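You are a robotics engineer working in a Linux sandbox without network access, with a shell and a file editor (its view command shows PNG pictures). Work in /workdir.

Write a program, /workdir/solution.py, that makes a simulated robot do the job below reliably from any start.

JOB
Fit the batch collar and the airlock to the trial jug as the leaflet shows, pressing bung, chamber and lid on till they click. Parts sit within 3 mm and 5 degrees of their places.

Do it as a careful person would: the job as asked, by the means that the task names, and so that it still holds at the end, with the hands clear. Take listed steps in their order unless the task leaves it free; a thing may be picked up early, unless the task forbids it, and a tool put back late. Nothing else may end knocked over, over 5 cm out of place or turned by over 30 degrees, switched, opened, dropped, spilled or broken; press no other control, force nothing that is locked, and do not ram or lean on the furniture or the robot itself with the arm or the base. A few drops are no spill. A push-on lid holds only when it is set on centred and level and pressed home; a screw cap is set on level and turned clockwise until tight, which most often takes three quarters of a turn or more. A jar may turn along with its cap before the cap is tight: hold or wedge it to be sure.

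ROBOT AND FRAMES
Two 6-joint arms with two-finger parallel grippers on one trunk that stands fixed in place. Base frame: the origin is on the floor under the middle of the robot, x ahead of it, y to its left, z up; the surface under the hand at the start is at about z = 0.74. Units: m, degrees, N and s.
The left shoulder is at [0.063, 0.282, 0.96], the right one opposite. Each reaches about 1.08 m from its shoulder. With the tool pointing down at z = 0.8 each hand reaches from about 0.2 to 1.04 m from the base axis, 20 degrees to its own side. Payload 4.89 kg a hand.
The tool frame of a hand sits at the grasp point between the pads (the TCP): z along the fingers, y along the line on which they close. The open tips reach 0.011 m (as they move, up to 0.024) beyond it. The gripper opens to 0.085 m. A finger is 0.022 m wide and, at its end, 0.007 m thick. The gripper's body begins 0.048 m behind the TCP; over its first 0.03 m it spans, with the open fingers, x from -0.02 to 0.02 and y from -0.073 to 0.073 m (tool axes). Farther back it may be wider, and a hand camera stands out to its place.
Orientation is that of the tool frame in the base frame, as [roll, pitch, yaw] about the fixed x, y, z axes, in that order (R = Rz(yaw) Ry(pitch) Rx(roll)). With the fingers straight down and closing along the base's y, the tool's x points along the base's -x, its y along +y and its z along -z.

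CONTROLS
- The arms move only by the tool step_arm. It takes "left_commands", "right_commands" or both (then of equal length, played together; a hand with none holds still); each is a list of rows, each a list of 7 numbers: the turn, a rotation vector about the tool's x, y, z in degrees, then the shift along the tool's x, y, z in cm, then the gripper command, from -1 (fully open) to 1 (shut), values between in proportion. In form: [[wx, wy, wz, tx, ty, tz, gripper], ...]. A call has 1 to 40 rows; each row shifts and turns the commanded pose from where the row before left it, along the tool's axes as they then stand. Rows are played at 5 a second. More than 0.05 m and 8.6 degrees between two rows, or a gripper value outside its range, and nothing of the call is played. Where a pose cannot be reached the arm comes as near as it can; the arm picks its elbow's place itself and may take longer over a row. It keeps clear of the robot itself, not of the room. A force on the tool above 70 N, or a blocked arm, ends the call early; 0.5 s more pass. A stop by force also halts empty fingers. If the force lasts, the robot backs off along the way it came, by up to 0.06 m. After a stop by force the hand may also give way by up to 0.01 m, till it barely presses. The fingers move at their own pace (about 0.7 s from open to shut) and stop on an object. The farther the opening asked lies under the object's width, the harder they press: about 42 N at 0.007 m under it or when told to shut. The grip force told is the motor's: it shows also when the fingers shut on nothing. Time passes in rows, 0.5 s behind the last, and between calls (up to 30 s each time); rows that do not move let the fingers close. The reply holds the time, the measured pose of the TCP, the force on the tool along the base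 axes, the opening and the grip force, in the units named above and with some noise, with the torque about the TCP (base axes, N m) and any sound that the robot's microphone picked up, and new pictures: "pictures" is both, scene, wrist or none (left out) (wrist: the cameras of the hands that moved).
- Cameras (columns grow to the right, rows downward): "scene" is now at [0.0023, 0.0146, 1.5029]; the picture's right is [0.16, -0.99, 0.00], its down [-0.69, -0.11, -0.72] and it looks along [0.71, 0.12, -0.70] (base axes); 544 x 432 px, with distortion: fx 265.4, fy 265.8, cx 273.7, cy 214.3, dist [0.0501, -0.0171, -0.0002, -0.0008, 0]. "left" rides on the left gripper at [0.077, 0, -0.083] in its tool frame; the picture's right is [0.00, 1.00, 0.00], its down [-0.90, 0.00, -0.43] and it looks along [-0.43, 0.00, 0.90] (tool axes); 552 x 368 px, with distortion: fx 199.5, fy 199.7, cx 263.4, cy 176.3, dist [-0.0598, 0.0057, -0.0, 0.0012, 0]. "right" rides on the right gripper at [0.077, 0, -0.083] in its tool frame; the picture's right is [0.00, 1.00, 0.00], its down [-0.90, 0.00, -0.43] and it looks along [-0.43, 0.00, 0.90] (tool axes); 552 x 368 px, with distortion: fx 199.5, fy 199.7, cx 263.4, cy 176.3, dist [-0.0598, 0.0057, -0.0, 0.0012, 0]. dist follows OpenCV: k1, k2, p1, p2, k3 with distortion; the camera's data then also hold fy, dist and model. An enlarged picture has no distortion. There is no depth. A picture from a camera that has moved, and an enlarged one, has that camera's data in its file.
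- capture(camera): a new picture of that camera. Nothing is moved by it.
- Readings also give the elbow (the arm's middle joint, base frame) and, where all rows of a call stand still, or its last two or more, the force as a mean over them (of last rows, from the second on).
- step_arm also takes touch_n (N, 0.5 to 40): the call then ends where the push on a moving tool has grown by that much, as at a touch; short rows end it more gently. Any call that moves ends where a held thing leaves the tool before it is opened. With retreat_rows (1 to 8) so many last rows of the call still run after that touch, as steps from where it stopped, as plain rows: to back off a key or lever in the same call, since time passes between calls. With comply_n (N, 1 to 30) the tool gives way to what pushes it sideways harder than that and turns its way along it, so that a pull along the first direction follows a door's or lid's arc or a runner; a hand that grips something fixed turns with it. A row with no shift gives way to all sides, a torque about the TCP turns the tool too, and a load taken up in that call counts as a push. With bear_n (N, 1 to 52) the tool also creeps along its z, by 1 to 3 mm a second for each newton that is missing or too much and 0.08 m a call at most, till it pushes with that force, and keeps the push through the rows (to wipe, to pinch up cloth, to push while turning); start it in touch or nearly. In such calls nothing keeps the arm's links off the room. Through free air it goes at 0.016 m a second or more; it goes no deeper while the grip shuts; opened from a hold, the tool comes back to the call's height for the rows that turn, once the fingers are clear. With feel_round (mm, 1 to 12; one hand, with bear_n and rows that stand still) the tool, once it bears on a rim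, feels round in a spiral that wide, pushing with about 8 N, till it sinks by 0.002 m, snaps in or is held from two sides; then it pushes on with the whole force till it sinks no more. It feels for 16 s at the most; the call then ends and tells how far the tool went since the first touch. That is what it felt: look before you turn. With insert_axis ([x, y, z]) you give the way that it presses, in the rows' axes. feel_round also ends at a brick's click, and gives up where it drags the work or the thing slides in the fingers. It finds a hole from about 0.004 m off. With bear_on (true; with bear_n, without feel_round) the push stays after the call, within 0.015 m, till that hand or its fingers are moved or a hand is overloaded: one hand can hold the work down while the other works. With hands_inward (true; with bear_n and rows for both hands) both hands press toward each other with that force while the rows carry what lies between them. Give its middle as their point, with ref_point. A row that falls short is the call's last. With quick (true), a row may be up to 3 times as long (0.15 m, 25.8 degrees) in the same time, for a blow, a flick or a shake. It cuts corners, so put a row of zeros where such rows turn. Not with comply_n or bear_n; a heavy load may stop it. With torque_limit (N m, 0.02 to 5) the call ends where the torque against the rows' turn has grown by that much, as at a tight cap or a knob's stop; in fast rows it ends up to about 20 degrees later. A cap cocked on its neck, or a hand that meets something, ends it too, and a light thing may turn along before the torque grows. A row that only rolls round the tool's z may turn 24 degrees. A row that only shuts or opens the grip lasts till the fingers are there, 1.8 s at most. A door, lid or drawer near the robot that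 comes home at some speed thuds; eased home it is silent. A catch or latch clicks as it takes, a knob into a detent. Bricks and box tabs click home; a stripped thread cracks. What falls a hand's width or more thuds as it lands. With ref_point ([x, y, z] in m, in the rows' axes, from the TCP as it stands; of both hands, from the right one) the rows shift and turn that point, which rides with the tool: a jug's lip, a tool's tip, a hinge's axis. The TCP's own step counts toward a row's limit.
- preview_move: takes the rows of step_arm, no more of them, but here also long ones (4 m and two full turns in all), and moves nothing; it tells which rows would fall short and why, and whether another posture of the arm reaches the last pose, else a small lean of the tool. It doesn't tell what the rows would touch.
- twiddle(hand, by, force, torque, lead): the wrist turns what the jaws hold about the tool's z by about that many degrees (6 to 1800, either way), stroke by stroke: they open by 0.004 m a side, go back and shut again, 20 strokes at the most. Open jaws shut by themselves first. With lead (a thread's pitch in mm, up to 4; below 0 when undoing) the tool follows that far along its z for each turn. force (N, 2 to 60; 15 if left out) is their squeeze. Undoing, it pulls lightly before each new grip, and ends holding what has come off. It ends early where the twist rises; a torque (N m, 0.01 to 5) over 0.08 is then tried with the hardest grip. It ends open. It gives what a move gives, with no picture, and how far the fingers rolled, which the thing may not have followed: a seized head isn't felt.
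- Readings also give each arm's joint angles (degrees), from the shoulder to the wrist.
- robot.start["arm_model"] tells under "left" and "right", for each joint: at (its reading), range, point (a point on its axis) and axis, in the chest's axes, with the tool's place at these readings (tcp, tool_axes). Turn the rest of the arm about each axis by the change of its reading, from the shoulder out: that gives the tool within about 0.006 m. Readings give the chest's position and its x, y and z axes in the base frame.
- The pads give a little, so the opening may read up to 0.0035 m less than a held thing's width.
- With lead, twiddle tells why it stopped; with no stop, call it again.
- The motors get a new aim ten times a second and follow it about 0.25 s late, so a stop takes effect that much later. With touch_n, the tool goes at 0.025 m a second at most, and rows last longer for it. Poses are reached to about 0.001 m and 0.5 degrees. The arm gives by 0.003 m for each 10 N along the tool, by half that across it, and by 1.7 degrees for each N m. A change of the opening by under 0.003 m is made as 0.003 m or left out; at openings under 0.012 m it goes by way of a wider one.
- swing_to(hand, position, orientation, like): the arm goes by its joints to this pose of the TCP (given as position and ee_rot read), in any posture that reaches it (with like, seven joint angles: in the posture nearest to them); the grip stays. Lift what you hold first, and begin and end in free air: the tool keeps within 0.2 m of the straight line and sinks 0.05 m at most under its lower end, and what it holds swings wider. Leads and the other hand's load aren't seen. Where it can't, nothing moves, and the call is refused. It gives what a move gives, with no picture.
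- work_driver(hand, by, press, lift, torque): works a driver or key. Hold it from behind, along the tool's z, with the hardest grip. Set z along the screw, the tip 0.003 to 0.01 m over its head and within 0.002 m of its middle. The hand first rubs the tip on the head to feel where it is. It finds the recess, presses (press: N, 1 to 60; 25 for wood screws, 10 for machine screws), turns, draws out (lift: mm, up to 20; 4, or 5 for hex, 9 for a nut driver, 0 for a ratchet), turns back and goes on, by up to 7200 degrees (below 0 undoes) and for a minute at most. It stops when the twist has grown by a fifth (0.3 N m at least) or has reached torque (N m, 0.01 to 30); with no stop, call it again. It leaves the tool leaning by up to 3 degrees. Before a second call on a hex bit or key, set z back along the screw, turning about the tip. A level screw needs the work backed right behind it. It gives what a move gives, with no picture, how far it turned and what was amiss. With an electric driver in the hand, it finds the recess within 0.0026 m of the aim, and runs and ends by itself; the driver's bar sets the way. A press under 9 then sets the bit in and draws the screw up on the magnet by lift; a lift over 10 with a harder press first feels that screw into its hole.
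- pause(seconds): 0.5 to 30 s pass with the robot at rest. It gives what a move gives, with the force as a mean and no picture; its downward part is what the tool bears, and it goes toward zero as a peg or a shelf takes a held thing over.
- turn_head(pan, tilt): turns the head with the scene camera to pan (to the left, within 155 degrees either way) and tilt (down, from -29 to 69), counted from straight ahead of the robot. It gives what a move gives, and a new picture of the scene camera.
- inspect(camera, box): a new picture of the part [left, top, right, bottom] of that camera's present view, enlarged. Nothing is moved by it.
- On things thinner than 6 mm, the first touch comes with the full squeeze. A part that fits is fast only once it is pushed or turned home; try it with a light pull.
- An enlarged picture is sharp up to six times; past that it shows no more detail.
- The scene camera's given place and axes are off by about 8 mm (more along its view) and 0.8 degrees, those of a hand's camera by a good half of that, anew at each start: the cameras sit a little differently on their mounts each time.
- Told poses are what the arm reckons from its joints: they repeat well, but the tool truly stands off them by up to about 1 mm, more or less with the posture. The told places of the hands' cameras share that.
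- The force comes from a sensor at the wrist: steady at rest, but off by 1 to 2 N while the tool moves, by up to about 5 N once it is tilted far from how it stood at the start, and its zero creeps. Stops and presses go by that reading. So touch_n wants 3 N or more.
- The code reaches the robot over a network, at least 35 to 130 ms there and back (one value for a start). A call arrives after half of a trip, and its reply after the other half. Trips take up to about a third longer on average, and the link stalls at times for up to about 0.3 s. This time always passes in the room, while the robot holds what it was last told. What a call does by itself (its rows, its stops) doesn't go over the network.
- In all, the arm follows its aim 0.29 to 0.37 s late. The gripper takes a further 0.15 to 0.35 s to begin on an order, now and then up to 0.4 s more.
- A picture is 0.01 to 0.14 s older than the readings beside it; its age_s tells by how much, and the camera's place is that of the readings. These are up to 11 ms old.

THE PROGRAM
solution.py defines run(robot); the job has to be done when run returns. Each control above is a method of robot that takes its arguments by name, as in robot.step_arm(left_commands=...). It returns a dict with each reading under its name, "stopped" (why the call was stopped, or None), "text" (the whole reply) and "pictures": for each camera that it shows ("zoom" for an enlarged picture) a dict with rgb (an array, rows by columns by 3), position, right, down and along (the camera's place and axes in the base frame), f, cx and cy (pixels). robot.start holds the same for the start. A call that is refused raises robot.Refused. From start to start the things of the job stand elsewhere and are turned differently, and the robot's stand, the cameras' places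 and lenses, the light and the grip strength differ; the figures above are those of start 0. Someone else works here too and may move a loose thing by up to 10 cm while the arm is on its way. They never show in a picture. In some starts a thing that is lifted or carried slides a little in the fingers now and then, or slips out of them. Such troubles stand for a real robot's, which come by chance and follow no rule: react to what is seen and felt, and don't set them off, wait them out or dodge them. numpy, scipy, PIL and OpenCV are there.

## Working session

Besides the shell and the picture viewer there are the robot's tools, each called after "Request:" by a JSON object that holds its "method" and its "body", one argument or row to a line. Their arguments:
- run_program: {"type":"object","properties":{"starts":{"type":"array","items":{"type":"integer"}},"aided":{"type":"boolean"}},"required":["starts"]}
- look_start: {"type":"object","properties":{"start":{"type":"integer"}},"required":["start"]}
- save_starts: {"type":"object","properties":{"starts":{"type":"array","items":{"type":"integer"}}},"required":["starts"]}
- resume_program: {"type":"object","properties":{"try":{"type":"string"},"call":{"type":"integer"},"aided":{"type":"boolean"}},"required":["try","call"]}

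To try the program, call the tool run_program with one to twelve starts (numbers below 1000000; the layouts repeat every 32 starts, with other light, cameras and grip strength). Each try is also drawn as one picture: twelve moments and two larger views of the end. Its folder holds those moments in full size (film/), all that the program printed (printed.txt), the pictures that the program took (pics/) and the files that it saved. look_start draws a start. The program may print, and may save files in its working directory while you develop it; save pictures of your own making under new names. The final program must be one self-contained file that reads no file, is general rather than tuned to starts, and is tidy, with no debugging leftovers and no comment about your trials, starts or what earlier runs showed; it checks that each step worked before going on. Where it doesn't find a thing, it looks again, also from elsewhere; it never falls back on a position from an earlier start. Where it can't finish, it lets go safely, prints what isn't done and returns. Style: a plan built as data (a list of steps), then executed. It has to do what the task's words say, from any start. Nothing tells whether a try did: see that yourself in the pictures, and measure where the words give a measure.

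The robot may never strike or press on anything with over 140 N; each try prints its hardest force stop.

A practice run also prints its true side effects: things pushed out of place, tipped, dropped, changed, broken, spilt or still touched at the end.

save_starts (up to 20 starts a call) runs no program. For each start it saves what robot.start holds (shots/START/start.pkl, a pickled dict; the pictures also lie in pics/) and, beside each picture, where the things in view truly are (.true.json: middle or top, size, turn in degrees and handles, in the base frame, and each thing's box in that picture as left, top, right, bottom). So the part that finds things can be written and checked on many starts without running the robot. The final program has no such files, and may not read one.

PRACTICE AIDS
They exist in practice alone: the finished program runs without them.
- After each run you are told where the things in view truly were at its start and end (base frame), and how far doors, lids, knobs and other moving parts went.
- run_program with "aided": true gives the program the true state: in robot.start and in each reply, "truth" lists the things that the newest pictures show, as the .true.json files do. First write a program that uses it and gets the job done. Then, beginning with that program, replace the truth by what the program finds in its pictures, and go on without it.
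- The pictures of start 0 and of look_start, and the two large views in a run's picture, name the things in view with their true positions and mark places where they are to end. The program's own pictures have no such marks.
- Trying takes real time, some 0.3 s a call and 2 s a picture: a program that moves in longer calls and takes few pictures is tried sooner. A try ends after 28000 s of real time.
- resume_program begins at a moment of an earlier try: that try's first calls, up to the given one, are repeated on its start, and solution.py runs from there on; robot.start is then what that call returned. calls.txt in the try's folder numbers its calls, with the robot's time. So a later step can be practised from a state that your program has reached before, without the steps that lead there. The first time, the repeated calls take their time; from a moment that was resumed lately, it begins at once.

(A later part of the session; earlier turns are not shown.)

```bash
cd /workdir && cat src/05_arm.py src/06_rig.py src/07_grasps.py
```

```text
# ---------------------------------------------------------------- the arms

UPPER_ARM, FOREARM, WRIST_SIDE, WRIST_LINK, WRIST_TO_TCP = 0.425, 0.392, 0.134, 0.1, 0.242
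JOINT_LOW = np.radians([-100, -60, 14, -60, 22, -171])
JOINT_HIGH = np.radians([100, 105, 152, 262, 158, 171])
JOINT_LEVERS = np.array([0.7, 0.7, 0.5, 0.3, 0.3, 0.2])


def inward(hand):
    return 1 if hand == "right" else -1


def shoulder(hand):
    return np.array([0.06, -0.42 * inward(hand), 0.96])


def dot(a, b):
    return (a * b).sum(-1)


def joints_for(hand, pose):
    """The joint angles, elbow up, for one pose or an array of poses; NaN out of reach."""
    sign, along, side = inward(hand), pose.axes[..., 2], pose.axes[..., 0]
    wrist = pose.at - WRIST_TO_TCP * along - shoulder(hand)
    with np.errstate(invalid="ignore"):
        swing = (np.arctan2(wrist[..., 1], wrist[..., 0])
                 - sign * np.arcsin(WRIST_SIDE / np.linalg.norm(wrist[..., :2], axis=-1)))
        out = np.stack([np.cos(swing), np.sin(swing), 0 * swing], -1)
        normal = np.cross(UP, out)
        link = unit(np.cross(along, normal))
        far, high = dot(wrist - WRIST_LINK * link, out), (wrist - WRIST_LINK * link)[..., 2]
        elbow = np.arccos((far ** 2 + high ** 2 - UPPER_ARM ** 2 - FOREARM ** 2)
                          / (2 * UPPER_ARM * FOREARM))
        lean = np.arctan2(far, high) - np.arctan2(FOREARM * np.sin(elbow),
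                                                  UPPER_ARM + FOREARM * np.cos(elbow))
        pitch = (lean + elbow + np.arctan2(link[..., 2], dot(link, out)) + 1.35) % (2 * np.pi) - 1.35
        roll = sign * np.arctan2(dot(np.cross(side, link), along), -dot(link, side))
        return np.stack([sign * swing, lean, elbow, pitch, np.arccos(sign * dot(along, normal)), roll], -1)


def within_limits(joints, margin=0.0):
    return ((joints > JOINT_LOW + margin) & (joints < JOINT_HIGH - margin)).all(-1)


def forward(hand, joints):
    """The tool's pose at these joint angles, and the arm as balls: centres and radii."""
    sign = inward(hand)
    swing, lean, bend, pitch, yaw, roll = np.moveaxis(np.asarray(joints)[..., None], -2, 0)
    out = np.concatenate([np.cos(swing), sign * np.sin(swing), 0 * swing], -1)
    normal = np.cross(UP, out)
    inner = sign * normal
    elbow = shoulder(hand) + UPPER_ARM * (np.sin(lean) * out + np.cos(lean) * UP)
    forearm = FOREARM * (np.sin(lean + bend) * out + np.cos(lean + bend) * UP)
    link = np.cos(lean + bend - pitch) * out - np.sin(lean + bend - pitch) * UP
    knee = elbow + forearm + WRIST_SIDE * inner
    wrist = knee + WRIST_LINK * link
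    along = np.cos(yaw) * inner - np.sin(yaw) * np.cross(link, normal)
    side = -np.cos(roll) * link - sign * np.sin(roll) * np.cross(along, link)
    pose = Pose(wrist + WRIST_TO_TCP * along, np.stack([side, np.cross(along, side), along], -1))
    balls = [(shoulder(hand) + k * (elbow - shoulder(hand)) + 0.138 * inner, 0.056)
             for k in (0.5, 0.63, 0.76, 0.88)]
    balls += [(elbow + k * inner, 0.06) for k in (0.03, 0.085, 0.145)]
    balls += [(elbow + k * forearm + 0.007 * inner, 0.043) for k in np.linspace(0.1, 1, 11)]
    balls += [(knee - k * inner, 0.042) for k in (0.045, 0.09, 0.15)]
    balls += [(knee + k * link, 0.042) for k in (-0.012, 0.025, 0.065)]
    balls += [(wrist + k * along, 0.042) for k in (-0.018, 0.02, 0.06, 0.095, 0.125)]
    return pose, np.stack([centre for centre, _ in balls], -2), np.array([r for _, r in balls])


def hand_balls(opening):
    """The gripper and its camera as rows of x, y, z, radius in the tool frame; finger ends last."""
    tip, half = tip_reach(opening), opening / 2
    balls = [(0, 0, -0.095, 0.038), (0.077, 0, -0.093, 0.026), (0.045, 0, -0.105, 0.025)]
    for side in (-1, 1):
        balls += [(0, side * 0.02, -0.068, 0.022), (0, side * 0.049, -0.079, 0.018),
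                  (0, side * (half / 2 + 0.032), tip / 2 - 0.063, 0.017),
                  (0, side * (half + 0.016), tip - 0.049, 0.016)]
    for side in (-1, 1):
        balls += [(0, side * (half + 0.008), tip - 0.031, 0.012)]
        balls += [(x, side * (half + y), tip - back, radius) for x in (-0.005, 0.005)
                  for y, back, radius in ((0.005, 0.017, 0.007), (0.003, 0.005, 0.006))]
    return np.array(balls)


WRIST_BALLS, FINGER_ENDS = 5, 10


@dataclass
class Space:
    """The room that one arm has: among the bench's things and beside the other arm."""
    hand: str
    bench: Bench
    other_joints: np.ndarray
    opening: float
    load: np.ndarray = field(default_factory=lambda: np.zeros((0, 4)))
    skip: tuple = ()

    def balls(self, hand, joints, local):
        pose, centres, radii = forward(hand, joints)
        tool = pose.at[..., None, :] + local[:, :3] @ np.swapaxes(pose.axes, -1, -2)
        return np.concatenate([centres, tool], -2), np.concatenate([radii, local[:, 3]])

    def clearance(self, joints, low=False):
        """The least gap at each posture; low lets the finger ends and the load near the table."""
        joints = np.atleast_2d(joints)
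        gaps = np.full(len(joints), -1.0)
        valid = within_limits(joints, -0.05)
        if not valid.any():
            return gaps
        centres, radii = self.balls(self.hand, joints[valid],
                                    np.vstack([hand_balls(self.opening), self.load]))
        above = centres[..., 2] - TABLE - radii
        if low:
            above[:, -FINGER_ENDS - len(self.load):] = 1
        others, sizes = self.balls(other(self.hand), self.other_joints, hand_balls(FULL_OPENING))
        others, sizes = others[::2], sizes[::2]
        apart = np.sqrt(np.maximum(dot(centres, centres)[..., None] + dot(others, others)
                                   - 2 * centres @ others.T, 0))
        gaps[valid] = np.min([self.bench.gap(centres, self.skip) - radii, above,
                              (apart - sizes).min(-1) - radii - 0.03], (0, 2))
        return gaps

    def raised(self, joints):
        """A posture, and others with the tool lifted and drawn back from it."""
        pose = forward(self.hand, joints)[0]
        back = unit((shoulder(self.hand) - pose.at) * [1, 1, 0])
        spots = np.array([pose.at + up * UP + draw * back for up in (0.04, 0.1, 0.2, 0.3, 0.4)
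                          for draw in (0, 0.07, 0.2) if pose.at[2] + up < 1.28] or [pose.at])
        lifted = joints_for(self.hand, Pose(spots, np.broadcast_to(pose.axes, (len(spots), 3, 3))))
        lifted = lifted[within_limits(lifted) & (np.abs(lifted - joints) < 2).all(-1)]
        return [joints, *lifted]

    def route(self, start, goal):
        """The shortest chain of postures to the goal that keeps well clear, or None."""
        ends = np.array([start, goal])
        tips, room = forward(self.hand, ends)[0].at, self.clearance(ends)
        high = joints_for(self.hand, Pose(shoulder(self.hand) + [0.5, 0.15 * inward(self.hand), 0.27],
                                          pointing(0, 0)))
        high[5] = (start[5] + goal[5]) / 2
        chains = [[start, a, *over, b, goal] for a in self.raised(start) for b in self.raised(goal)
                  for over in ([], [high])]
        chains.sort(key=lambda chain: sum(map(stride, chain, chain[1:])))
        spare = {}

        def clear(a, b, margin):
            key = a.tobytes() + b.tobytes()
            if key not in spare:
                joints = np.linspace(a, b, 2 + int(stride(a, b) / 0.02))
                away = np.linalg.norm(forward(self.hand, joints)[0].at[:, None] - tips, axis=-1)
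                spare[key] = self.clearance(joints), (np.maximum(room - 0.004, 0.5 * room) + 0.2 * away).min(1)
            gaps, near_ends = spare[key]
            return (gaps > np.minimum(margin, near_ends) - 0.004).all()

        for margin in (0.04, 0.02, 0.008):
            for chain in chains:
                if all(clear(a, b, margin) for a, b in zip(chain, chain[1:])):
                    return [b for a, b in zip(chain, chain[1:]) if stride(a, b) > 0]
        return None


def stride(a, b):
    """About how far the arm travels between two postures."""
    return np.linalg.norm((b - a) * JOINT_LEVERS, axis=-1)


# ---------------------------------------------------------------- the robot

class Dropped(Setback):
    """The hand has lost what it held."""


@dataclass
class Load:
    """A part in a hand, with its place in the tool frame."""
    part: Shape
    place: Place

    def balls(self):
        radius = self.part.radius
        heights = np.linspace(0, 1, 2 + int(self.part.height / radius)) * (self.part.height - radius) + radius / 2
        return np.array([[*self.place.point(h), radius] for h in heights])


class Rig:
    """The robot's controls, in terms of poses and views."""

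    def __init__(self, robot, bench):
        self.robot, self.bench, self.reading = robot, bench, robot.start
        self.asked = dict.fromkeys(HANDS, FULL_OPENING)
        self.mounts = dict.fromkeys(HANDS, CAMERA_MOUNT)
        self.tints = dict.fromkeys(HANDS)
        self.loads = dict.fromkeys(HANDS)
        self.lenses = {hand: robot.start["pictures"][hand] for hand in HANDS}
        self.clicks = 0

    def pose(self, hand):
        axes = Rotation.from_euler("xyz", self.reading[hand + "_ee_rot"], degrees=True).as_matrix()
        return Pose(np.array(self.reading[hand + "_position"]), axes)

    def joints(self, hand):
        return np.radians(self.reading[hand + "_joint angles"])[[0, 1, 3, 4, 5, 6]]

    def force(self, hand):
        return np.array(self.reading[hand + "_contact_force"])

    def opening(self, hand):
        return self.reading[hand + "_opening"]

    def space(self, hand, **changes):
        load = self.loads[hand]
        space = Space(hand, self.bench, self.joints(other(hand)), self.opening(hand))
        return replace(space, **({"load": load.balls()} if load else {}) | changes)

    def rows(self, hand, poses):
        grip = float(np.clip(1 - 2 * self.asked[hand] / 0.085, -1, 1))
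        rows = []
        for a, b in zip([self.pose(hand), *poses], poses):
            twist = Rotation.from_matrix(a.axes.T @ b.axes).as_rotvec(degrees=True)
            rows.append([*twist.tolist(), *(100 * (b.at - a.at) @ a.axes).tolist(), grip])
        return rows

    def play(self, paths, **options):
        """Lead the hands through their lists of poses; tells whether a touch ended it."""
        count = max(map(len, paths.values()))
        rows = {hand: self.rows(hand, poses + poses[-1:] * (count - len(poses)))
                for hand, poses in paths.items()}
        for first in range(0, count, 40):
            self.reading = self.robot.step_arm(
                **{hand + "_commands": rows[hand][first:first + 40] for hand in rows}, **options)
            self.clicks += any(line.startswith("heard") and ("snap" in line or "click" in line)
                               for line in self.reading["text"].splitlines())
            for hand in paths:
                self.check_load(hand)
            if self.reading["stopped"]:
                if "as much as was asked" in self.reading["text"]:
                    return True
                raise Setback(f"a move was stopped ({self.reading['stopped']})")
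        return False

    def check_load(self, hand):
        load = self.loads[hand]
        if load and (self.reading[hand + "_grip_force"] < 4 or self.opening(hand) < 0.003):
            self.loads[hand] = None
            raise Dropped(f"the {load.part.name} is not between the fingers")

    def line(self, hand, goal, pace):
        start = self.pose(hand)
        twist = Rotation.from_matrix(goal.axes @ start.axes.T).as_rotvec()
        count = int(max(np.linalg.norm(goal.at - start.at) / pace, np.linalg.norm(twist) / 0.12)) + 1
        return [Pose(start.at + k * (goal.at - start.at), turn(k * twist) @ start.axes)
                for k in np.arange(1, count + 1) / count]

    def glide(self, hand, goal, pace=0.015, rest=1, **options):
        """Move in a straight line, then stand still for rest rows."""
        return self.play({hand: self.line(hand, goal, pace) + [goal] * rest}, **options)

    def nudge(self, hand, by, **options):
        return self.glide(hand, self.pose(hand).shifted(by), **options)

    def sweep(self, hand, chain):
        """The tool's poses as the joints go through a chain of postures."""
        poses, pace = [], 0.03 if self.loads[hand] else 0.04
        for a, b in zip([self.joints(hand), *chain], chain):
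            fine = forward(hand, np.linspace(a, b, 21))[0]
            twists = Rotation.from_matrix(fine.axes[:-1] @ np.swapaxes(fine.axes[1:], 1, 2)).magnitude()
            count = int(20 * max(np.linalg.norm(np.diff(fine.at, axis=0), axis=1).max() / pace,
                                 twists.max() / 0.13, np.abs(b - a).max() / 20 / 0.15)) + 1
            poses += [forward(hand, joints)[0] for joints in [*np.linspace(a, b, count + 1)[1:], b]]
        return poses

    def travel(self, hand, goal, skip=()):
        """Take a hand to a pose by a way that keeps the whole arm clear."""
        joints = joints_for(hand, goal)
        if stride(self.joints(hand), joints) < 0.01:
            return
        chain = self.space(hand, skip=skip).route(self.joints(hand), joints) if within_limits(joints, -0.05) else None
        if chain is None:
            raise Setback(f"the {hand} hand has no clear way")
        self.play({hand: self.sweep(hand, chain)})
        if np.linalg.norm(self.pose(hand).at - goal.at) > 0.01:
            raise Setback(f"the {hand} hand fell short")

    def grip(self, hand, opening):
        self.asked[hand] = opening
        self.play({hand: [self.pose(hand)] * 2})

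    def camera(self, hand, pose):
        return Camera(pose.carrying(self.mounts[hand]), self.lenses[hand], self.lenses[hand]["rgb"].shape[1::-1])

    def view(self, hand, picture):
        """A hand camera's picture, with the arms in it marked as hiding the bench."""
        view = View(self.pose(hand).carrying(self.mounts[hand]), picture, self.tints[hand])
        for arm in HANDS:
            _, centres, radii = forward(arm, self.joints(arm))
            view.hide(*(balls[:-WRIST_BALLS if arm == hand else None] for balls in (centres, radii + 0.01)))
        return view

    def enlarge(self, hand, points):
        """An enlarged picture of the part of a hand camera's view that holds these points."""
        camera = self.camera(hand, self.pose(hand))
        pixels, size = camera.project(points), np.array(camera.size)
        half = np.clip((np.ptp(pixels, axis=0) / size).max() / 2, 1 / 12, 0.49) * size
        middle = np.clip((pixels.min(0) + pixels.max(0)) / 2, half, size - half)
        box = np.round([*(middle - half), *(middle + half)]).astype(int).tolist()
        return self.robot.inspect(camera=hand, box=box)["pictures"]["zoom"]

    def look(self, hand, points):
        return self.view(hand, self.enlarge(hand, points))


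def other(hand):
    return HANDS[hand == "left"]


def around(centre, radius):
    return centre + radius * np.vstack([np.eye(3), -np.eye(3)])


# ---------------------------------------------------------------- grasps

@dataclass(frozen=True)
class Step:
    """One part to fit.

    mouth, seat: the heights over the table where its lower end meets what takes it, and ends;
    holds: how far up it may be gripped; leans: the angles that serve between the fingers and
    its axis, best first; finish: how it goes home.
    """
    part: Shape
    mouth: float
    seat: float
    holds: tuple
    leans: tuple
    finish: str


@dataclass
class Grasp:
    """A way to take a part: the hand and its pose, and where the part is laid down, if it is."""
    hand: str
    pose: Pose
    hold: float
    lean: float
    cost: float
    laying: Pose = None


APPROACH = 0.045
HOVER = 0.02
SPARE_OPENING = 0.016
PARKED = {hand: Pose(np.array([0.48, -0.42 * inward(hand), 1.2]), pointing(0, 0)) for hand in HANDS}


def grip_axes(axis, closing, lean):
    """Tool axes for closing across an axis, the fingers leant off it by so many degrees."""
    lean = np.radians(lean)[..., None]
    along = -np.cos(lean) * axis + np.sin(lean) * np.cross(closing, axis)
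    return np.stack([np.cross(closing, along), np.broadcast_to(closing, along.shape), along], -1)


def closings(axis):
    """The directions, level or nearly so, in which fingers can close across an axis."""
    if abs(axis[2]) > 0.8:
        ways = np.array([heading(yaw) for yaw in range(0, 360, 12)])
        return unit(ways - np.outer(ways @ axis, axis))
    level = unit(np.cross(UP, axis))
    return np.array([side * turn(axis * np.radians(roll)) @ level for side in (1, -1)
                     for roll in (0, 8, -8, 16, -16, 24, -24, 32, -32, 40, -40)])


def way_out(axes):
    """The steepest way up that keeps to the plane of the pads."""
    return unit(UP - axes[..., 2:, 1] * axes[..., 1])


def grip_poses(part, place, hold, axes):
    """Tool poses with the pads on a resting part and clear of the table, and the length gripped."""
    width = part.width(hold)
    tip, rise = tip_reach(width), axes[..., 2, :]
    at = place.point(hold) - (tip - (0.01 if part is CHAMBER else 0.006)) * axes[..., 2]
    lowest = (at[..., 2] + (tip - PAD_CORNER) * rise[..., 2]
              - (PAD_WIDTH / 2 - PAD_CORNER) * np.abs(rise[..., 0])
              - PAD_CORNER * np.hypot(rise[..., 0], rise[..., 2])
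              - ((width + SPARE_OPENING) / 2 + 0.007) * np.abs(rise[..., 1]))
    out = way_out(axes)
    at = at + np.maximum(0, TABLE + 0.0025 - lowest)[..., None] * out / out[..., 2:]
    heights = np.arange(max(hold - 0.018, 0), min(hold + 0.018, part.height), 0.001)
    line = (place.point(heights[:, None]) - at[..., None, :]) @ axes
    gripped = (np.abs(line[..., 0]) < PAD_WIDTH / 2 - 0.002) & (line[..., 2] < tip - 0.002)
    return Pose(at, axes), 0.001 * gripped.sum(-1)


def hand_gap(poses, balls, thing, place):
    """How far the hand's balls are from a thing at each pose."""
    centres = poses.at[..., None, :] + balls[:, :3] @ np.swapaxes(poses.axes, -1, -2)
    return (gap_to(thing, place, centres) - balls[:, 3]).min(-1)


def strain(space, poses, lift, cost, least):
    """Adds to each pose's cost how awkward it and its lift are; infinite if they are not clear."""
    low, high = (joints_for(space.hand, poses.shifted(by)) for by in (0, lift))
    valid = (np.isfinite(cost) & within_limits(low) & within_limits(high)
             & (np.abs(low - high) < 1).all(-1))
    total = np.full(cost.shape, np.inf)
    if valid.any():
        low, high = low[valid], high[valid]
        gap = np.minimum(space.clearance(low, low=True), space.clearance(high, low=True))
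        bend = np.minimum(low[:, 2], high[:, 2])
        edge = np.minimum(low - JOINT_LOW, JOINT_HIGH - low)[:, 3:].min(1)
        total[valid] = cost[valid] + np.where(
            gap < least, np.inf, 2 * ramp(gap, least + 0.04, least) ** 2
            + 5 * ramp(gap, least + 0.012, least) ** 2 + 2 * ramp(bend, 0.7, 0.24) ** 2
            + ramp(edge, 0.4, 0) ** 2 + 0.1 * np.abs(low[:, 5]))
    return total


def working_space(bench, hand, part, opening):
    return Space(hand, bench, joints_for(other(hand), PARKED[other(hand)]), opening, skip=(part,))


def release_height(step, held):
    """How high a held part's lower end is when the fingers let it go."""
    if step.finish != "drop":
        return step.seat
    corners = np.array([[x, 0, tip_reach(2 * step.part.radius)] for x in (-PAD_WIDTH / 2, PAD_WIDTH / 2)])
    return max(step.seat, step.mouth + 0.003 - ((corners - held.foot) @ held.axis).min())


def setting(bench, hand, step, held):
    """The least awkward tool axes that set a held part upright on the jug, and their cost."""
    axes = grip_axes(UP, closings(UP), np.degrees(np.arctan2(-held.axis[0], -held.axis[2])))
    axes = axes @ turn_onto(held.axis, UP @ axes[0])
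    height = release_height(step, held)
    poses = Pose(bench.places[JUG].point(height) - axes @ held.foot, axes)
    space = working_space(bench, hand, step.part, 2 * step.part.radius + SPARE_OPENING)
    space.skip += (JUG, *bench.fitted)
    gap = np.min([hand_gap(poses, hand_balls(space.opening)[:-FINGER_ENDS], thing, bench.places[thing])
                  for thing in (JUG, *bench.fitted)], 0)
    cost = strain(space, poses, (step.mouth + HOVER + 0.01 - height) * UP,
                  np.where(gap < 0.002, np.inf, 0), 0.005)
    return axes[cost.argmin()], cost.min()


def takings(bench, hand, part, place, hold, leans):
    """For each lean that allows one, the least awkward grasp on a resting part."""
    axes = grip_axes(place.axis, closings(place.axis), np.array(leans, float)[:, None])
    poses, gripped = grip_poses(part, place, hold, axes)
    space = working_space(bench, hand, part, part.width(hold) + SPARE_OPENING)
    able = ((axes[..., 2, 2] < -0.4) & (gripped > 0.0035)
            & (hand_gap(poses, hand_balls(space.opening), part, place) > -0.001))
    cost = 2 * ramp(gripped, 0.009, 0.003) + 3 * np.abs(axes[..., 2, 1])
    cost = strain(space, poses, APPROACH * way_out(axes), np.where(able, cost, np.inf), -0.003)
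    return [Grasp(hand, Pose(poses.at[row, best], axes[row, best]), hold, leans[row], cost[row, best])
            for row, best in enumerate(cost.argmin(1)) if np.isfinite(cost[row, best])]


def direct_grasps(bench, step, place):
    """The grasps that serve both to take the part and to set it on the jug, best first."""
    leans = step.leans if place.axis[2] > 0.8 or step.part is CHAMBER else (35, 45, 55, 65, 75, 85)
    grasps = [grasp for hand in HANDS for hold in step.holds
              for grasp in takings(bench, hand, step.part, place, hold, leans)]
    for grasp in grasps:
        grasp.cost += 0.2 * leans.index(grasp.lean) + 0.2 * step.holds.index(grasp.hold)
    grasps = sorted(grasps, key=lambda grasp: grasp.cost)[:10]
    for grasp in grasps:
        grasp.cost += setting(bench, grasp.hand, step, place.within(grasp.pose))[1]
    return sorted((g for g in grasps if np.isfinite(g.cost)), key=lambda grasp: grasp.cost)


def detours(bench, step, place):
    """The grasps that serve to lay the part down where it can be taken better, best first."""
    part = step.part
    holds = step.holds + ((STEM_HOLD,) if part is CHAMBER else ())
    leans = list(range(-175, 180, 10))
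    grasps = sorted((grasp for hand in HANDS for hold in holds
                     for grasp in takings(bench, hand, part, place, hold, leans)),
                    key=lambda grasp: grasp.cost)[:4]
    spots = bench.free_spots(0.045 + part.height / 2, skip=(part,))
    spots = spots[np.argsort(-np.minimum(bench.gap(spots + 0.1 * UP, (part,)), 0.15)
                             + 0.3 * np.linalg.norm(spots[:, :2] - [0.7, bench.places[JUG].foot[1]], axis=1))]
    rests = [UP]
    if part is CHAMBER or place.axis[2] < -0.8:
        rests = [axis for axis in resting_axes(part) if abs(axis[2]) < 0.5][::2]
    found = []
    for spot in spots[:40:5]:
        for new in (part.resting(spot, axis) for axis in rests):
            ways = [replace(grasp, cost=grasp.cost + laid.cost, laying=laid.pose) for grasp in grasps
                    for laid in takings(bench, grasp.hand, part, new, grasp.hold, [grasp.lean])]
            for after in direct_grasps(bench, step, new)[:1] if ways else []:
                found += [replace(way, cost=way.cost + after.cost) for way in ways]
        if found and min(way.cost for way in found) < grasps[0].cost + 1.5:
            break
    return sorted(found, key=lambda way: way.cost)
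```

```bash
cd /workdir && cat src/08_skills.py src/09_plan.py; echo ------; cat dev/hooks.py; echo -----; cat dev/aid.py; echo ------; cat dev/load.py; echo -----; cat dev/t_meas.py
```

```text
# ---------------------------------------------------------------- the work

SURVEY = (
    {"left": ([0.56, 0.25, 1.22], 0, -25), "right": ([0.56, -0.2, 1.22], 0, -25)},
    {"left": ([0.74, 0.38, 1.18], 0, 0), "right": ([0.74, -0.33, 1.18], 0, 0)},
    {"left": ([0.74, 0.14, 1.16], 0, 0), "right": ([0.74, -0.12, 1.16], 0, 0)},
    {"left": ([0.80, 0.30, 1.16], -90, 0), "right": ([0.80, -0.26, 1.16], 90, 0)},
)
SQUEEZE = 0.012
HARDEST_PUSH = 55


class Fitter:
    """Finds, fetches and fits the parts."""

    def __init__(self, robot):
        self.bench = Bench()
        self.rig = Rig(robot, self.bench)
        self.tried_viewpoints = []

    # Looking

    def survey(self):
        """Look over the whole table with both hands, and chart it."""
        rig, views = self.rig, []
        for station in SURVEY:
            goals = {hand: Pose(np.array(at), pointing(yaw, tilt)) for hand, (at, yaw, tilt) in station.items()}
            if station is SURVEY[0]:
                for hand in HANDS:
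                    rig.travel(hand, goals[hand])
            else:
                rig.play({hand: rig.sweep(hand, [joints_for(hand, goals[hand])]) for hand in HANDS})
            for hand in HANDS:
                picture = rig.robot.capture(camera=hand)["pictures"][hand]
                if rig.mounts[hand] is CAMERA_MOUNT:
                    self.calibrate(hand, picture)
                views.append(rig.view(hand, picture))
        self.bench.chart(views, [part for part in PARTS if part not in self.bench.fitted])

    def calibrate(self, hand, picture):
        rig = self.rig
        rig.tints[hand] = View(CAMERA_MOUNT, picture).table_tint
        pads = rig.pose(hand).point([[x, y, 0] for x in (-0.02, 0.02) for y in (-0.064, 0.064)])
        mount, quality = calibrate(rig.enlarge(hand, pads), rig.tints[hand])
        if quality > 0.75:
            rig.mounts[hand] = mount

    def take_viewpoint(self, point, skip):
        """Bring a free hand's camera to where it sees a point well, and not from where it did."""
        rig, options = self.rig, []
        slants = [(yaw, slant) for yaw in range(-120, 121, 20) for slant in (0, 12, 24, 36, 48)]
        sights = np.array([pointing(yaw, slant)[:, 2] for yaw, slant in slants])
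        axes = np.array([pointing(yaw, slant - 18) for yaw, slant in slants])
        cost = np.array([(slant / 30) ** 2 for _, slant in slants])
        rays = point - np.linspace(0.05, 0.3, 12)[:, None, None] * sights
        cost += 6 * ramp(self.bench.gap(rays, skip).min(0), 0.04, 0)
        for hand in (hand for hand in HANDS if not rig.loads[hand]):
            for distance in (0.3, 0.42):
                eyes = point - distance * sights
                poses = Pose(eyes - axes @ CAMERA_MOUNT.at, axes)
                total = strain(working_space(self.bench, hand, None, FULL_OPENING), poses, 0, cost, 0.02)
                total += 3 * distance + np.nan_to_num(stride(rig.joints(hand), joints_for(hand, poses)))
                for eye in self.tried_viewpoints:
                    total += 3 * ramp(np.linalg.norm(eyes - eye, axis=1), 0.2, 0.05)
                best = total.argmin()
                options.append((total[best], hand, Pose(poses.at[best], axes[best]), eyes[best]))
        cost, hand, pose, eye = min(options, key=lambda option: option[0])
        if not np.isfinite(cost):
            raise Setback("there is no place to look from")
        self.tried_viewpoints.append(eye)
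        self.go(hand, pose)
        return hand

    def find(self, part):
        """Follow the leads to a part until a close look bears one out."""
        bench = self.bench
        known = bench.places.pop(part, None)
        leads = [part.middle(known)] if known else bench.leads[part]
        self.tried_viewpoints = []
        for lead in leads[:2] + leads:
            hand = self.take_viewpoint(lead, ())
            view = self.rig.look(hand, around(lead, 0.11))
            place = locate(view, part, lead, 0.11)
            if place:
                carve(bench.solid, view)
                bench.note(part, place)
                return
        raise Setback(f"the {part.name} was not found")

    # Moving

    def go(self, hand, pose, skip=()):
        """Take a hand to a pose, with the other arm out of its way."""
        self.rig.travel(other(hand), PARKED[other(hand)])
        self.rig.travel(hand, pose, skip)

    def choose_grasp(self, step):
        place = self.bench.places[step.part]
        grasps = direct_grasps(self.bench, step, place)
        if not grasps or grasps[0].cost > 4:
            grasps += [replace(way, cost=way.cost + 1) for way in detours(self.bench, step, place)]
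        if not grasps:
            raise Setback(f"no hand can take the {step.part.name}")
        return min(grasps, key=lambda grasp: grasp.cost)

    def pick(self, part, grasp):
        """Go to a part, look at it once more, take it and lift it."""
        rig, bench, hand = self.rig, self.bench, grasp.hand
        place, width, out = bench.places[part], part.width(grasp.hold), way_out(grasp.pose.axes)
        rig.asked[hand] = width + SPARE_OPENING
        self.go(hand, grasp.pose.shifted(APPROACH * out))
        middle = part.middle(place)
        seen = locate(rig.look(hand, around(middle, part.height / 2 + 0.025)), part, middle, 0.012)
        if not seen or angle_between(seen.axis, place.axis) > 8:
            raise Setback(f"the {part.name} is no longer where it was")
        bench.put(part, seen)
        pose, _ = grip_poses(part, seen, grasp.hold, turn_onto(place.axis, seen.axis) @ grasp.pose.axes)
        rig.glide(hand, pose.shifted(0.8 * APPROACH * out))
        if rig.glide(hand, pose, pace=0.005, touch_n=7):
            rig.nudge(hand, APPROACH * out)
            raise Setback(f"the fingers met something beside the {part.name}")
        rig.grip(hand, max(width - SQUEEZE, 0))
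        rig.loads[hand] = Load(part, seen.within(rig.pose(hand)))
        del bench.places[part]
        rig.nudge(hand, APPROACH * out, pace=0.008)

    def let_go(self, hand):
        rig = self.rig
        rig.loads[hand] = None
        rig.grip(hand, rig.opening(hand) + SPARE_OPENING)

    def lay_down(self, hand, pose):
        rig, out = self.rig, way_out(pose.axes)
        load = rig.loads[hand]
        self.go(hand, pose.shifted(APPROACH * out))
        rig.glide(hand, pose.shifted(-0.002 * UP), pace=0.005, touch_n=4)
        self.bench.put(load.part, load.place.carried_by(rig.pose(hand)))
        self.let_go(hand)
        rig.nudge(hand, APPROACH * out, pace=0.008)

    def fetch(self, step):
        """Get a part into a hand in a grasp that serves to fit it."""
        for _ in range(4):
            self.find(step.part)
            grasp = self.choose_grasp(step)
            self.pick(step.part, grasp)
            if not grasp.laying:
                return grasp.hand
            self.lay_down(grasp.hand, grasp.laying)
        raise Setback(f"the {step.part.name} could not be brought into reach")

    # Fitting

    def foot(self, hand):
        return self.rig.pose(hand).point(self.rig.loads[hand].place.foot)

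    def over_jug(self, hand, axes, height):
        """The pose near these axes that has the held part upright on the jug's axis."""
        held = self.rig.loads[hand].place
        axes = turn_onto(axes @ held.axis, UP) @ axes
        return Pose(self.bench.places[JUG].point(height) - axes @ held.foot, axes)

    def sight(self, hand, step):
        """Measure the held part and its seat in one picture."""
        rig, bench = self.rig, self.bench
        load, pose = rig.loads[hand], rig.pose(hand)
        held = load.place.carried_by(pose)
        seat = bench.places[JUG].point(step.mouth - 0.015)
        view = rig.look(hand, np.vstack([*step.part.clouds(held), around(seat, 0.04)]))
        load.place = measure_held(view, pose, step.part, held).within(pose)
        bench.put(JUG, measure_seat(view, step, bench.places[JUG], load.place.carried_by(pose)))

    def line_up(self, hand, step):
        rig = self.rig
        axes, _ = setting(self.bench, hand, step, rig.loads[hand].place)
        self.go(hand, self.over_jug(hand, axes, step.mouth + HOVER))
        for _ in range(5):
            self.sight(hand, step)
            pose, goal = rig.pose(hand), self.over_jug(hand, rig.pose(hand).axes, step.mouth + HOVER / 2)
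            if np.linalg.norm((goal.at - pose.at)[:2]) < 0.002 and goal.at[2] > pose.at[2] - 0.004:
                return
            rig.glide(hand, goal, pace=0.005)
        raise Setback(f"the {step.part.name} could not be lined up")

    def lower(self, hand, height, **options):
        """Lower the held part along the jug's axis; tells whether it met something."""
        miss = self.bench.places[JUG].point(height) - self.foot(hand)
        return self.rig.nudge(hand, miss * [0.7, 0.7, 1], pace=0.002, **options)

    def press(self, hand, step, tare):
        """Push harder and harder, giving way sideways, till the part clicks."""
        rig, clicks = self.rig, self.rig.clicks
        for _ in range(30):
            push = rig.force(hand) - tare
            if rig.clicks > clicks or push[2] > HARDEST_PUSH:
                break
            rig.nudge(hand, push * [0.0002, 0.0002, 0] - 0.0025 * UP)
        return rig.clicks > clicks

    def ease(self, hand, tare):
        for _ in range(4):
            push = self.rig.force(hand) - tare
            if np.linalg.norm(push) < 4:
                return
            self.rig.nudge(hand, push * [0.0002, 0.0002, 0.0004], pace=0.004)

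    def mount(self, hand, step):
        rig, bench = self.rig, self.bench
        self.line_up(hand, step)
        tare = rig.force(hand)
        self.lower(hand, step.mouth + 0.006)
        self.lower(hand, step.mouth + 0.003)
        goal = release_height(step, rig.loads[hand].place)
        self.lower(hand, goal - (0 if step.finish == "drop" else 0.003), touch_n=5)
        if step.finish == "click":
            self.press(hand, step, tare)
        self.ease(hand, tare)
        self.let_go(hand)
        bench.put(step.part, Place(bench.places[JUG].point(step.seat), UP))
        bench.fitted.append(step.part)
        rig.nudge(hand, 0.04 * unit(UP - rig.pose(hand).axes[:, 2]), pace=0.008)

    def fit(self, step):
        self.mount(self.fetch(step), step)


# ---------------------------------------------------------------- the plan

UPRIGHT = (12, 20, 0, 28, -12, 36, -20, 44, -28, -36)
LYING = (45, 55, 37, 65, 75, 30, 85, 95)
PLAN = (
    Step(COLLAR, mouth=0.240, seat=0.210, holds=(0.009,), leans=UPRIGHT, finish="rest"),
    Step(BUNG, mouth=0.240, seat=0.226, holds=(0.029,), leans=UPRIGHT, finish="click"),
    Step(CHAMBER, mouth=0.258, seat=0.241, holds=(0.064, 0.082, 0.046), leans=LYING, finish="click"),
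    Step(BELL, mouth=0.336, seat=0.275, holds=(0.039,), leans=UPRIGHT, finish="drop"),
    Step(LID, mouth=0.336, seat=0.3275, holds=(0.008,), leans=UPRIGHT, finish="click"),
)


def run(robot):
    fitter = Fitter(robot)
    fitter.survey()
    for step in PLAN:
        fitter.fit(step)
    for hand in HANDS:
        fitter.rig.travel(hand, PARKED[hand])
------


# ================= DEV HOOKS
import pickle as _pk, traceback as _tb, time as _time
np.set_printoptions(precision=4, suppress=True, linewidth=200)
_S = dict(n=0, truth={}, fitter=None, calls=0)
def log(*a):
    with open('log.txt', 'a') as f: print(*a, file=f)
def _truth(r):
    t = r.get('truth')
    if t is None: return {}
    if isinstance(t, dict): t = t.get('things', t)
    return {x['name']: x for x in t}
class _Robot:
    def __init__(s, r): s._r = r; s.start = r.start; s.Refused = r.Refused; _S['truth'].update(_truth(r.start))
    def __getattr__(s, name):
        def call(**kw):
            r = getattr(s._r, name)(**kw); _S['calls'] += 1; _S['truth'].update(_truth(r)); _S['now'] = _truth(r)
            if name == 'step_arm':
                for h in HANDS:
                    if h + '_commands' in kw:
                        extra = [l[:150] for l in r['text'].split('\n') if not l.startswith(('left', 'right', 't:', 'chest', 'head'))]
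                        log(f"   #{_S['calls']} t{r['t']} {h[0]} n{len(kw[h+'_commands'])}", {k: v for k, v in kw.items() if 'commands' not in k} or '', r[h + '_position'], r[h + '_ee_rot'], 'F', r[h + '_contact_force'], 'M', r[h + '_ft_torque'], 'o', r[h + '_opening'], r[h + '_grip_force'], extra or '', r['stopped'] or '')
            return r
        return call
_view = Rig.view
def _view2(self, hand, picture):
    v = _view(self, hand, picture); _S['n'] += 1; who = [f.name for f in _tb.extract_stack()[:-1] if f.name not in ('look', 'w')][-1]
    v.name = f"v{_S['n']:02d}_{who}"; log(f"  #{_S['calls']} VIEW", v.name, hand)
    load = self.loads[hand]
    _pk.dump(dict(pic=picture, hand=hand, tool=(self.pose(hand).at, self.pose(hand).axes), mount=(self.mounts[hand].at, self.mounts[hand].axes), tint=self.tints[hand], opening=self.opening(hand),
                  load=load and (load.part.name, load.place.foot, load.place.axis), places={t.name: (p.foot, p.axis) for t, p in self.bench.places.items()}, fitted=[t.name for t in self.bench.fitted], truth=_S.get('now'), hidden=np.packbits(v.hidden)), open(v.name + '.pkl', 'wb'))
    return v
Rig.view = _view2
def _short(x):
    if isinstance(x, (Step,)): return x.part.name
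    if isinstance(x, Shape): return x.name
    if isinstance(x, Place): return f"P{x.foot}{np.round(x.axis,3)}"
    if isinstance(x, Grasp): return f"G({x.hand} lean{x.lean} hold{x.hold} roll{np.degrees(np.arcsin(x.pose.axes[2,1])):.0f} c{x.cost:.1f} {'lay'+str(x.laying.at) if x.laying else ''})"
    if isinstance(x, Pose): return f"T{x.at}"
    if isinstance(x, View): return getattr(x, 'name', 'view')
    if isinstance(x, (Fitter, dict, Bench)): return ''
    if isinstance(x, (tuple, list)): return ' '.join(map(_short, x))
    return str(x)[:70]
def _trace(owner, name):
    f = getattr(owner, name) if owner else globals()[name]
    def w(*a, **k):
        t = _time.process_time()
        if owner: log('>', name, _short(a))
        try: r = f(*a, **k)
        except Exception as e: log('!', name, type(e).__name__, e); raise
        if r is not None or not owner: log('<', name, '' if owner else _short(a), '->', _short(r), f'{_time.process_time()-t:.1f}s')
        return r
    setattr(owner, name, w) if owner else globals().__setitem__(name, w)
for _n in ('survey', 'find', 'choose_grasp', 'pick', 'lay_down', 'line_up', 'press', 'ease', 'let_go', 'recover', 'check', 'seat'):
    if hasattr(Fitter, _n): _trace(Fitter, _n)
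for _n in ('calibrate', 'locate', 'measure_held', 'measure_seat'):
    if _n in globals(): _trace(None, _n)
_run = run
def run(robot):
    try: _run(_Robot(robot))
    except Exception: print(_tb.format_exc()[-900:])
-----


def measure_held(view, pose, part, held):
    t = _S['now'].get(part.name); log('   held planned', part.middle(held), 'true', t and (t['centre'], t['tilt'], t['foot_top_z'])); return held
def measure_seat(view, step, jug, held):
    return JUG.resting(_S['truth']['trial jug']['centre'], UP)
_mount = Fitter.mount
def _mount2(self, hand, step):
    _mount(self, hand, step); self.rig.look(hand, around(self.bench.places[JUG].point(step.mouth), 0.06))
    log('   TRUE', [(n.split()[1], t['centre'], t['tilt'], t['foot_top_z']) for n, t in _S['now'].items() if n in [p.name for p in (JUG, *self.bench.fitted)]])
Fitter.mount = _mount2
------
import glob,pickle,sys,os,json
import numpy as np
np.set_printoptions(precision=4,suppress=True,linewidth=180)
exec(compile(''.join(open(f).read() for f in sorted(glob.glob('/workdir/src/*.py'))),'/workdir/dev/all.py','exec'))
open('/workdir/dev/all.py','w').write(''.join(open(f).read() for f in sorted(glob.glob('/workdir/src/*.py'))))
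L=lambda f: pickle.load(open(f,'rb'))
def draw(img,view,pts,col=(0,255,0)):
    for u in view.project(pts): cv2.circle(img,(int(round(u[0]*8)),int(round(u[1]*8))),6,col,-1,cv2.LINE_AA,3)
def sheet(ims,cols,W=552,name='/workdir/dev/m.png'):
    H=W*2//3; out=[]
    for im in ims:
        s=min(W/im.shape[1],H/im.shape[0]); im=cv2.resize(im,None,fx=s,fy=s,interpolation=cv2.INTER_AREA); c=np.zeros((H,W,3),np.uint8); c[:im.shape[0],:im.shape[1]]=im[:H,:W]; out.append(c)
    while len(out)%cols: out.append(np.zeros((H,W,3),np.uint8))
    cv2.imwrite(name,np.vstack([np.hstack(out[i:i+cols]) for i in range(0,len(out),cols)])[...,::-1])
BYNAME={p.name:p for p in PARTS+(JUG,)}
def V(f):
    if not f.endswith('.pkl'): f=glob.glob(f+'*.pkl')[0]
    d=L(f); tool=Pose(*d['tool']); v=View(tool.carrying(Pose(*d['mount'])),d['pic'],d['tint']); v.d=d; v.tool=tool; v.raw=d['pic']['rgb'].copy(); v.file=f
    v.hidden=np.unpackbits(d['hidden'])[:v.hidden.size].reshape(v.hidden.shape)>0
    v.places={BYNAME[n]:Place(*p) for n,p in d['places'].items()}; v.fitted=[BYNAME[n] for n in d['fitted']]
    v.load=d['load'] and Load(BYNAME[d['load'][0]],Place(*d['load'][1:])); return v
-----
exec(open('/workdir/dev/load.py').read())
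import time
STEP={s.part:s for s in PLAN}; BASE={COLLAR:JUG,BUNG:COLLAR,CHAMBER:BUNG,BELL:CHAMBER,LID:CHAMBER}
def stacked(J,th): return Place(J+UP*(STEP[th].seat if th in STEP else 0),UP)
ims=[]; rng=np.random.default_rng(0)
for f in sorted(glob.glob(sys.argv[1])):
    v=V(f); J=np.array([*np.round(v.places[JUG].foot[:2]/.05)*.05,TABLE]); part=v.load.part; im=v.raw.copy(); t=time.time()
    h0=v.load.place.carried_by(v.tool); h,q=measure_held(v,v.tool,part,h0); t=time.time()-t
    sp=[]
    for k in range(3):
        d=np.r_[rng.uniform(-.007,.007),0,rng.uniform(-.007,.007),0,np.radians(rng.uniform(-12,12)),0]
        h2,_=measure_held(v,v.tool,part,moved(h0,v.tool.point([0,0,.012]),v.tool.axes,d)); sp.append(np.linalg.norm(h2.foot-h.foot)*1e3)
    th=BASE[part]; s,qs=measure_stacked(v,th,stacked(J+[.004,-.005,0],th),0.012,part.clouds(h))
    tr=(v.d['truth'] or {}).get(part.name)
    print(f[-22:-10],part.name.split()[1][:4],f'q{q:.2f} dplan',np.round((h.foot-h0.foot)@v.tool.axes*1e3,1),'tilt',np.round(np.degrees(h.axis[:2]),1),'dtrue',tr and np.round((part.middle(h)-tr['centre'])*1e3,1),'rep',np.round(sp,1),f'{t:.1f}s | seat q{qs:.2f}',np.round((s.point(th.height)-stacked(J,th).point(th.height))*1e3,1))
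    e=outline(v,part.clouds(h)); draw(im,v,e.points); draw(im,v,marks(v,th,s).points,(255,0,255))
    if part is CHAMBER: draw(im,v,fill_line(v,h)[0].points)
    ims.append(im)
sheet(ims[:20],4,W=480)
```

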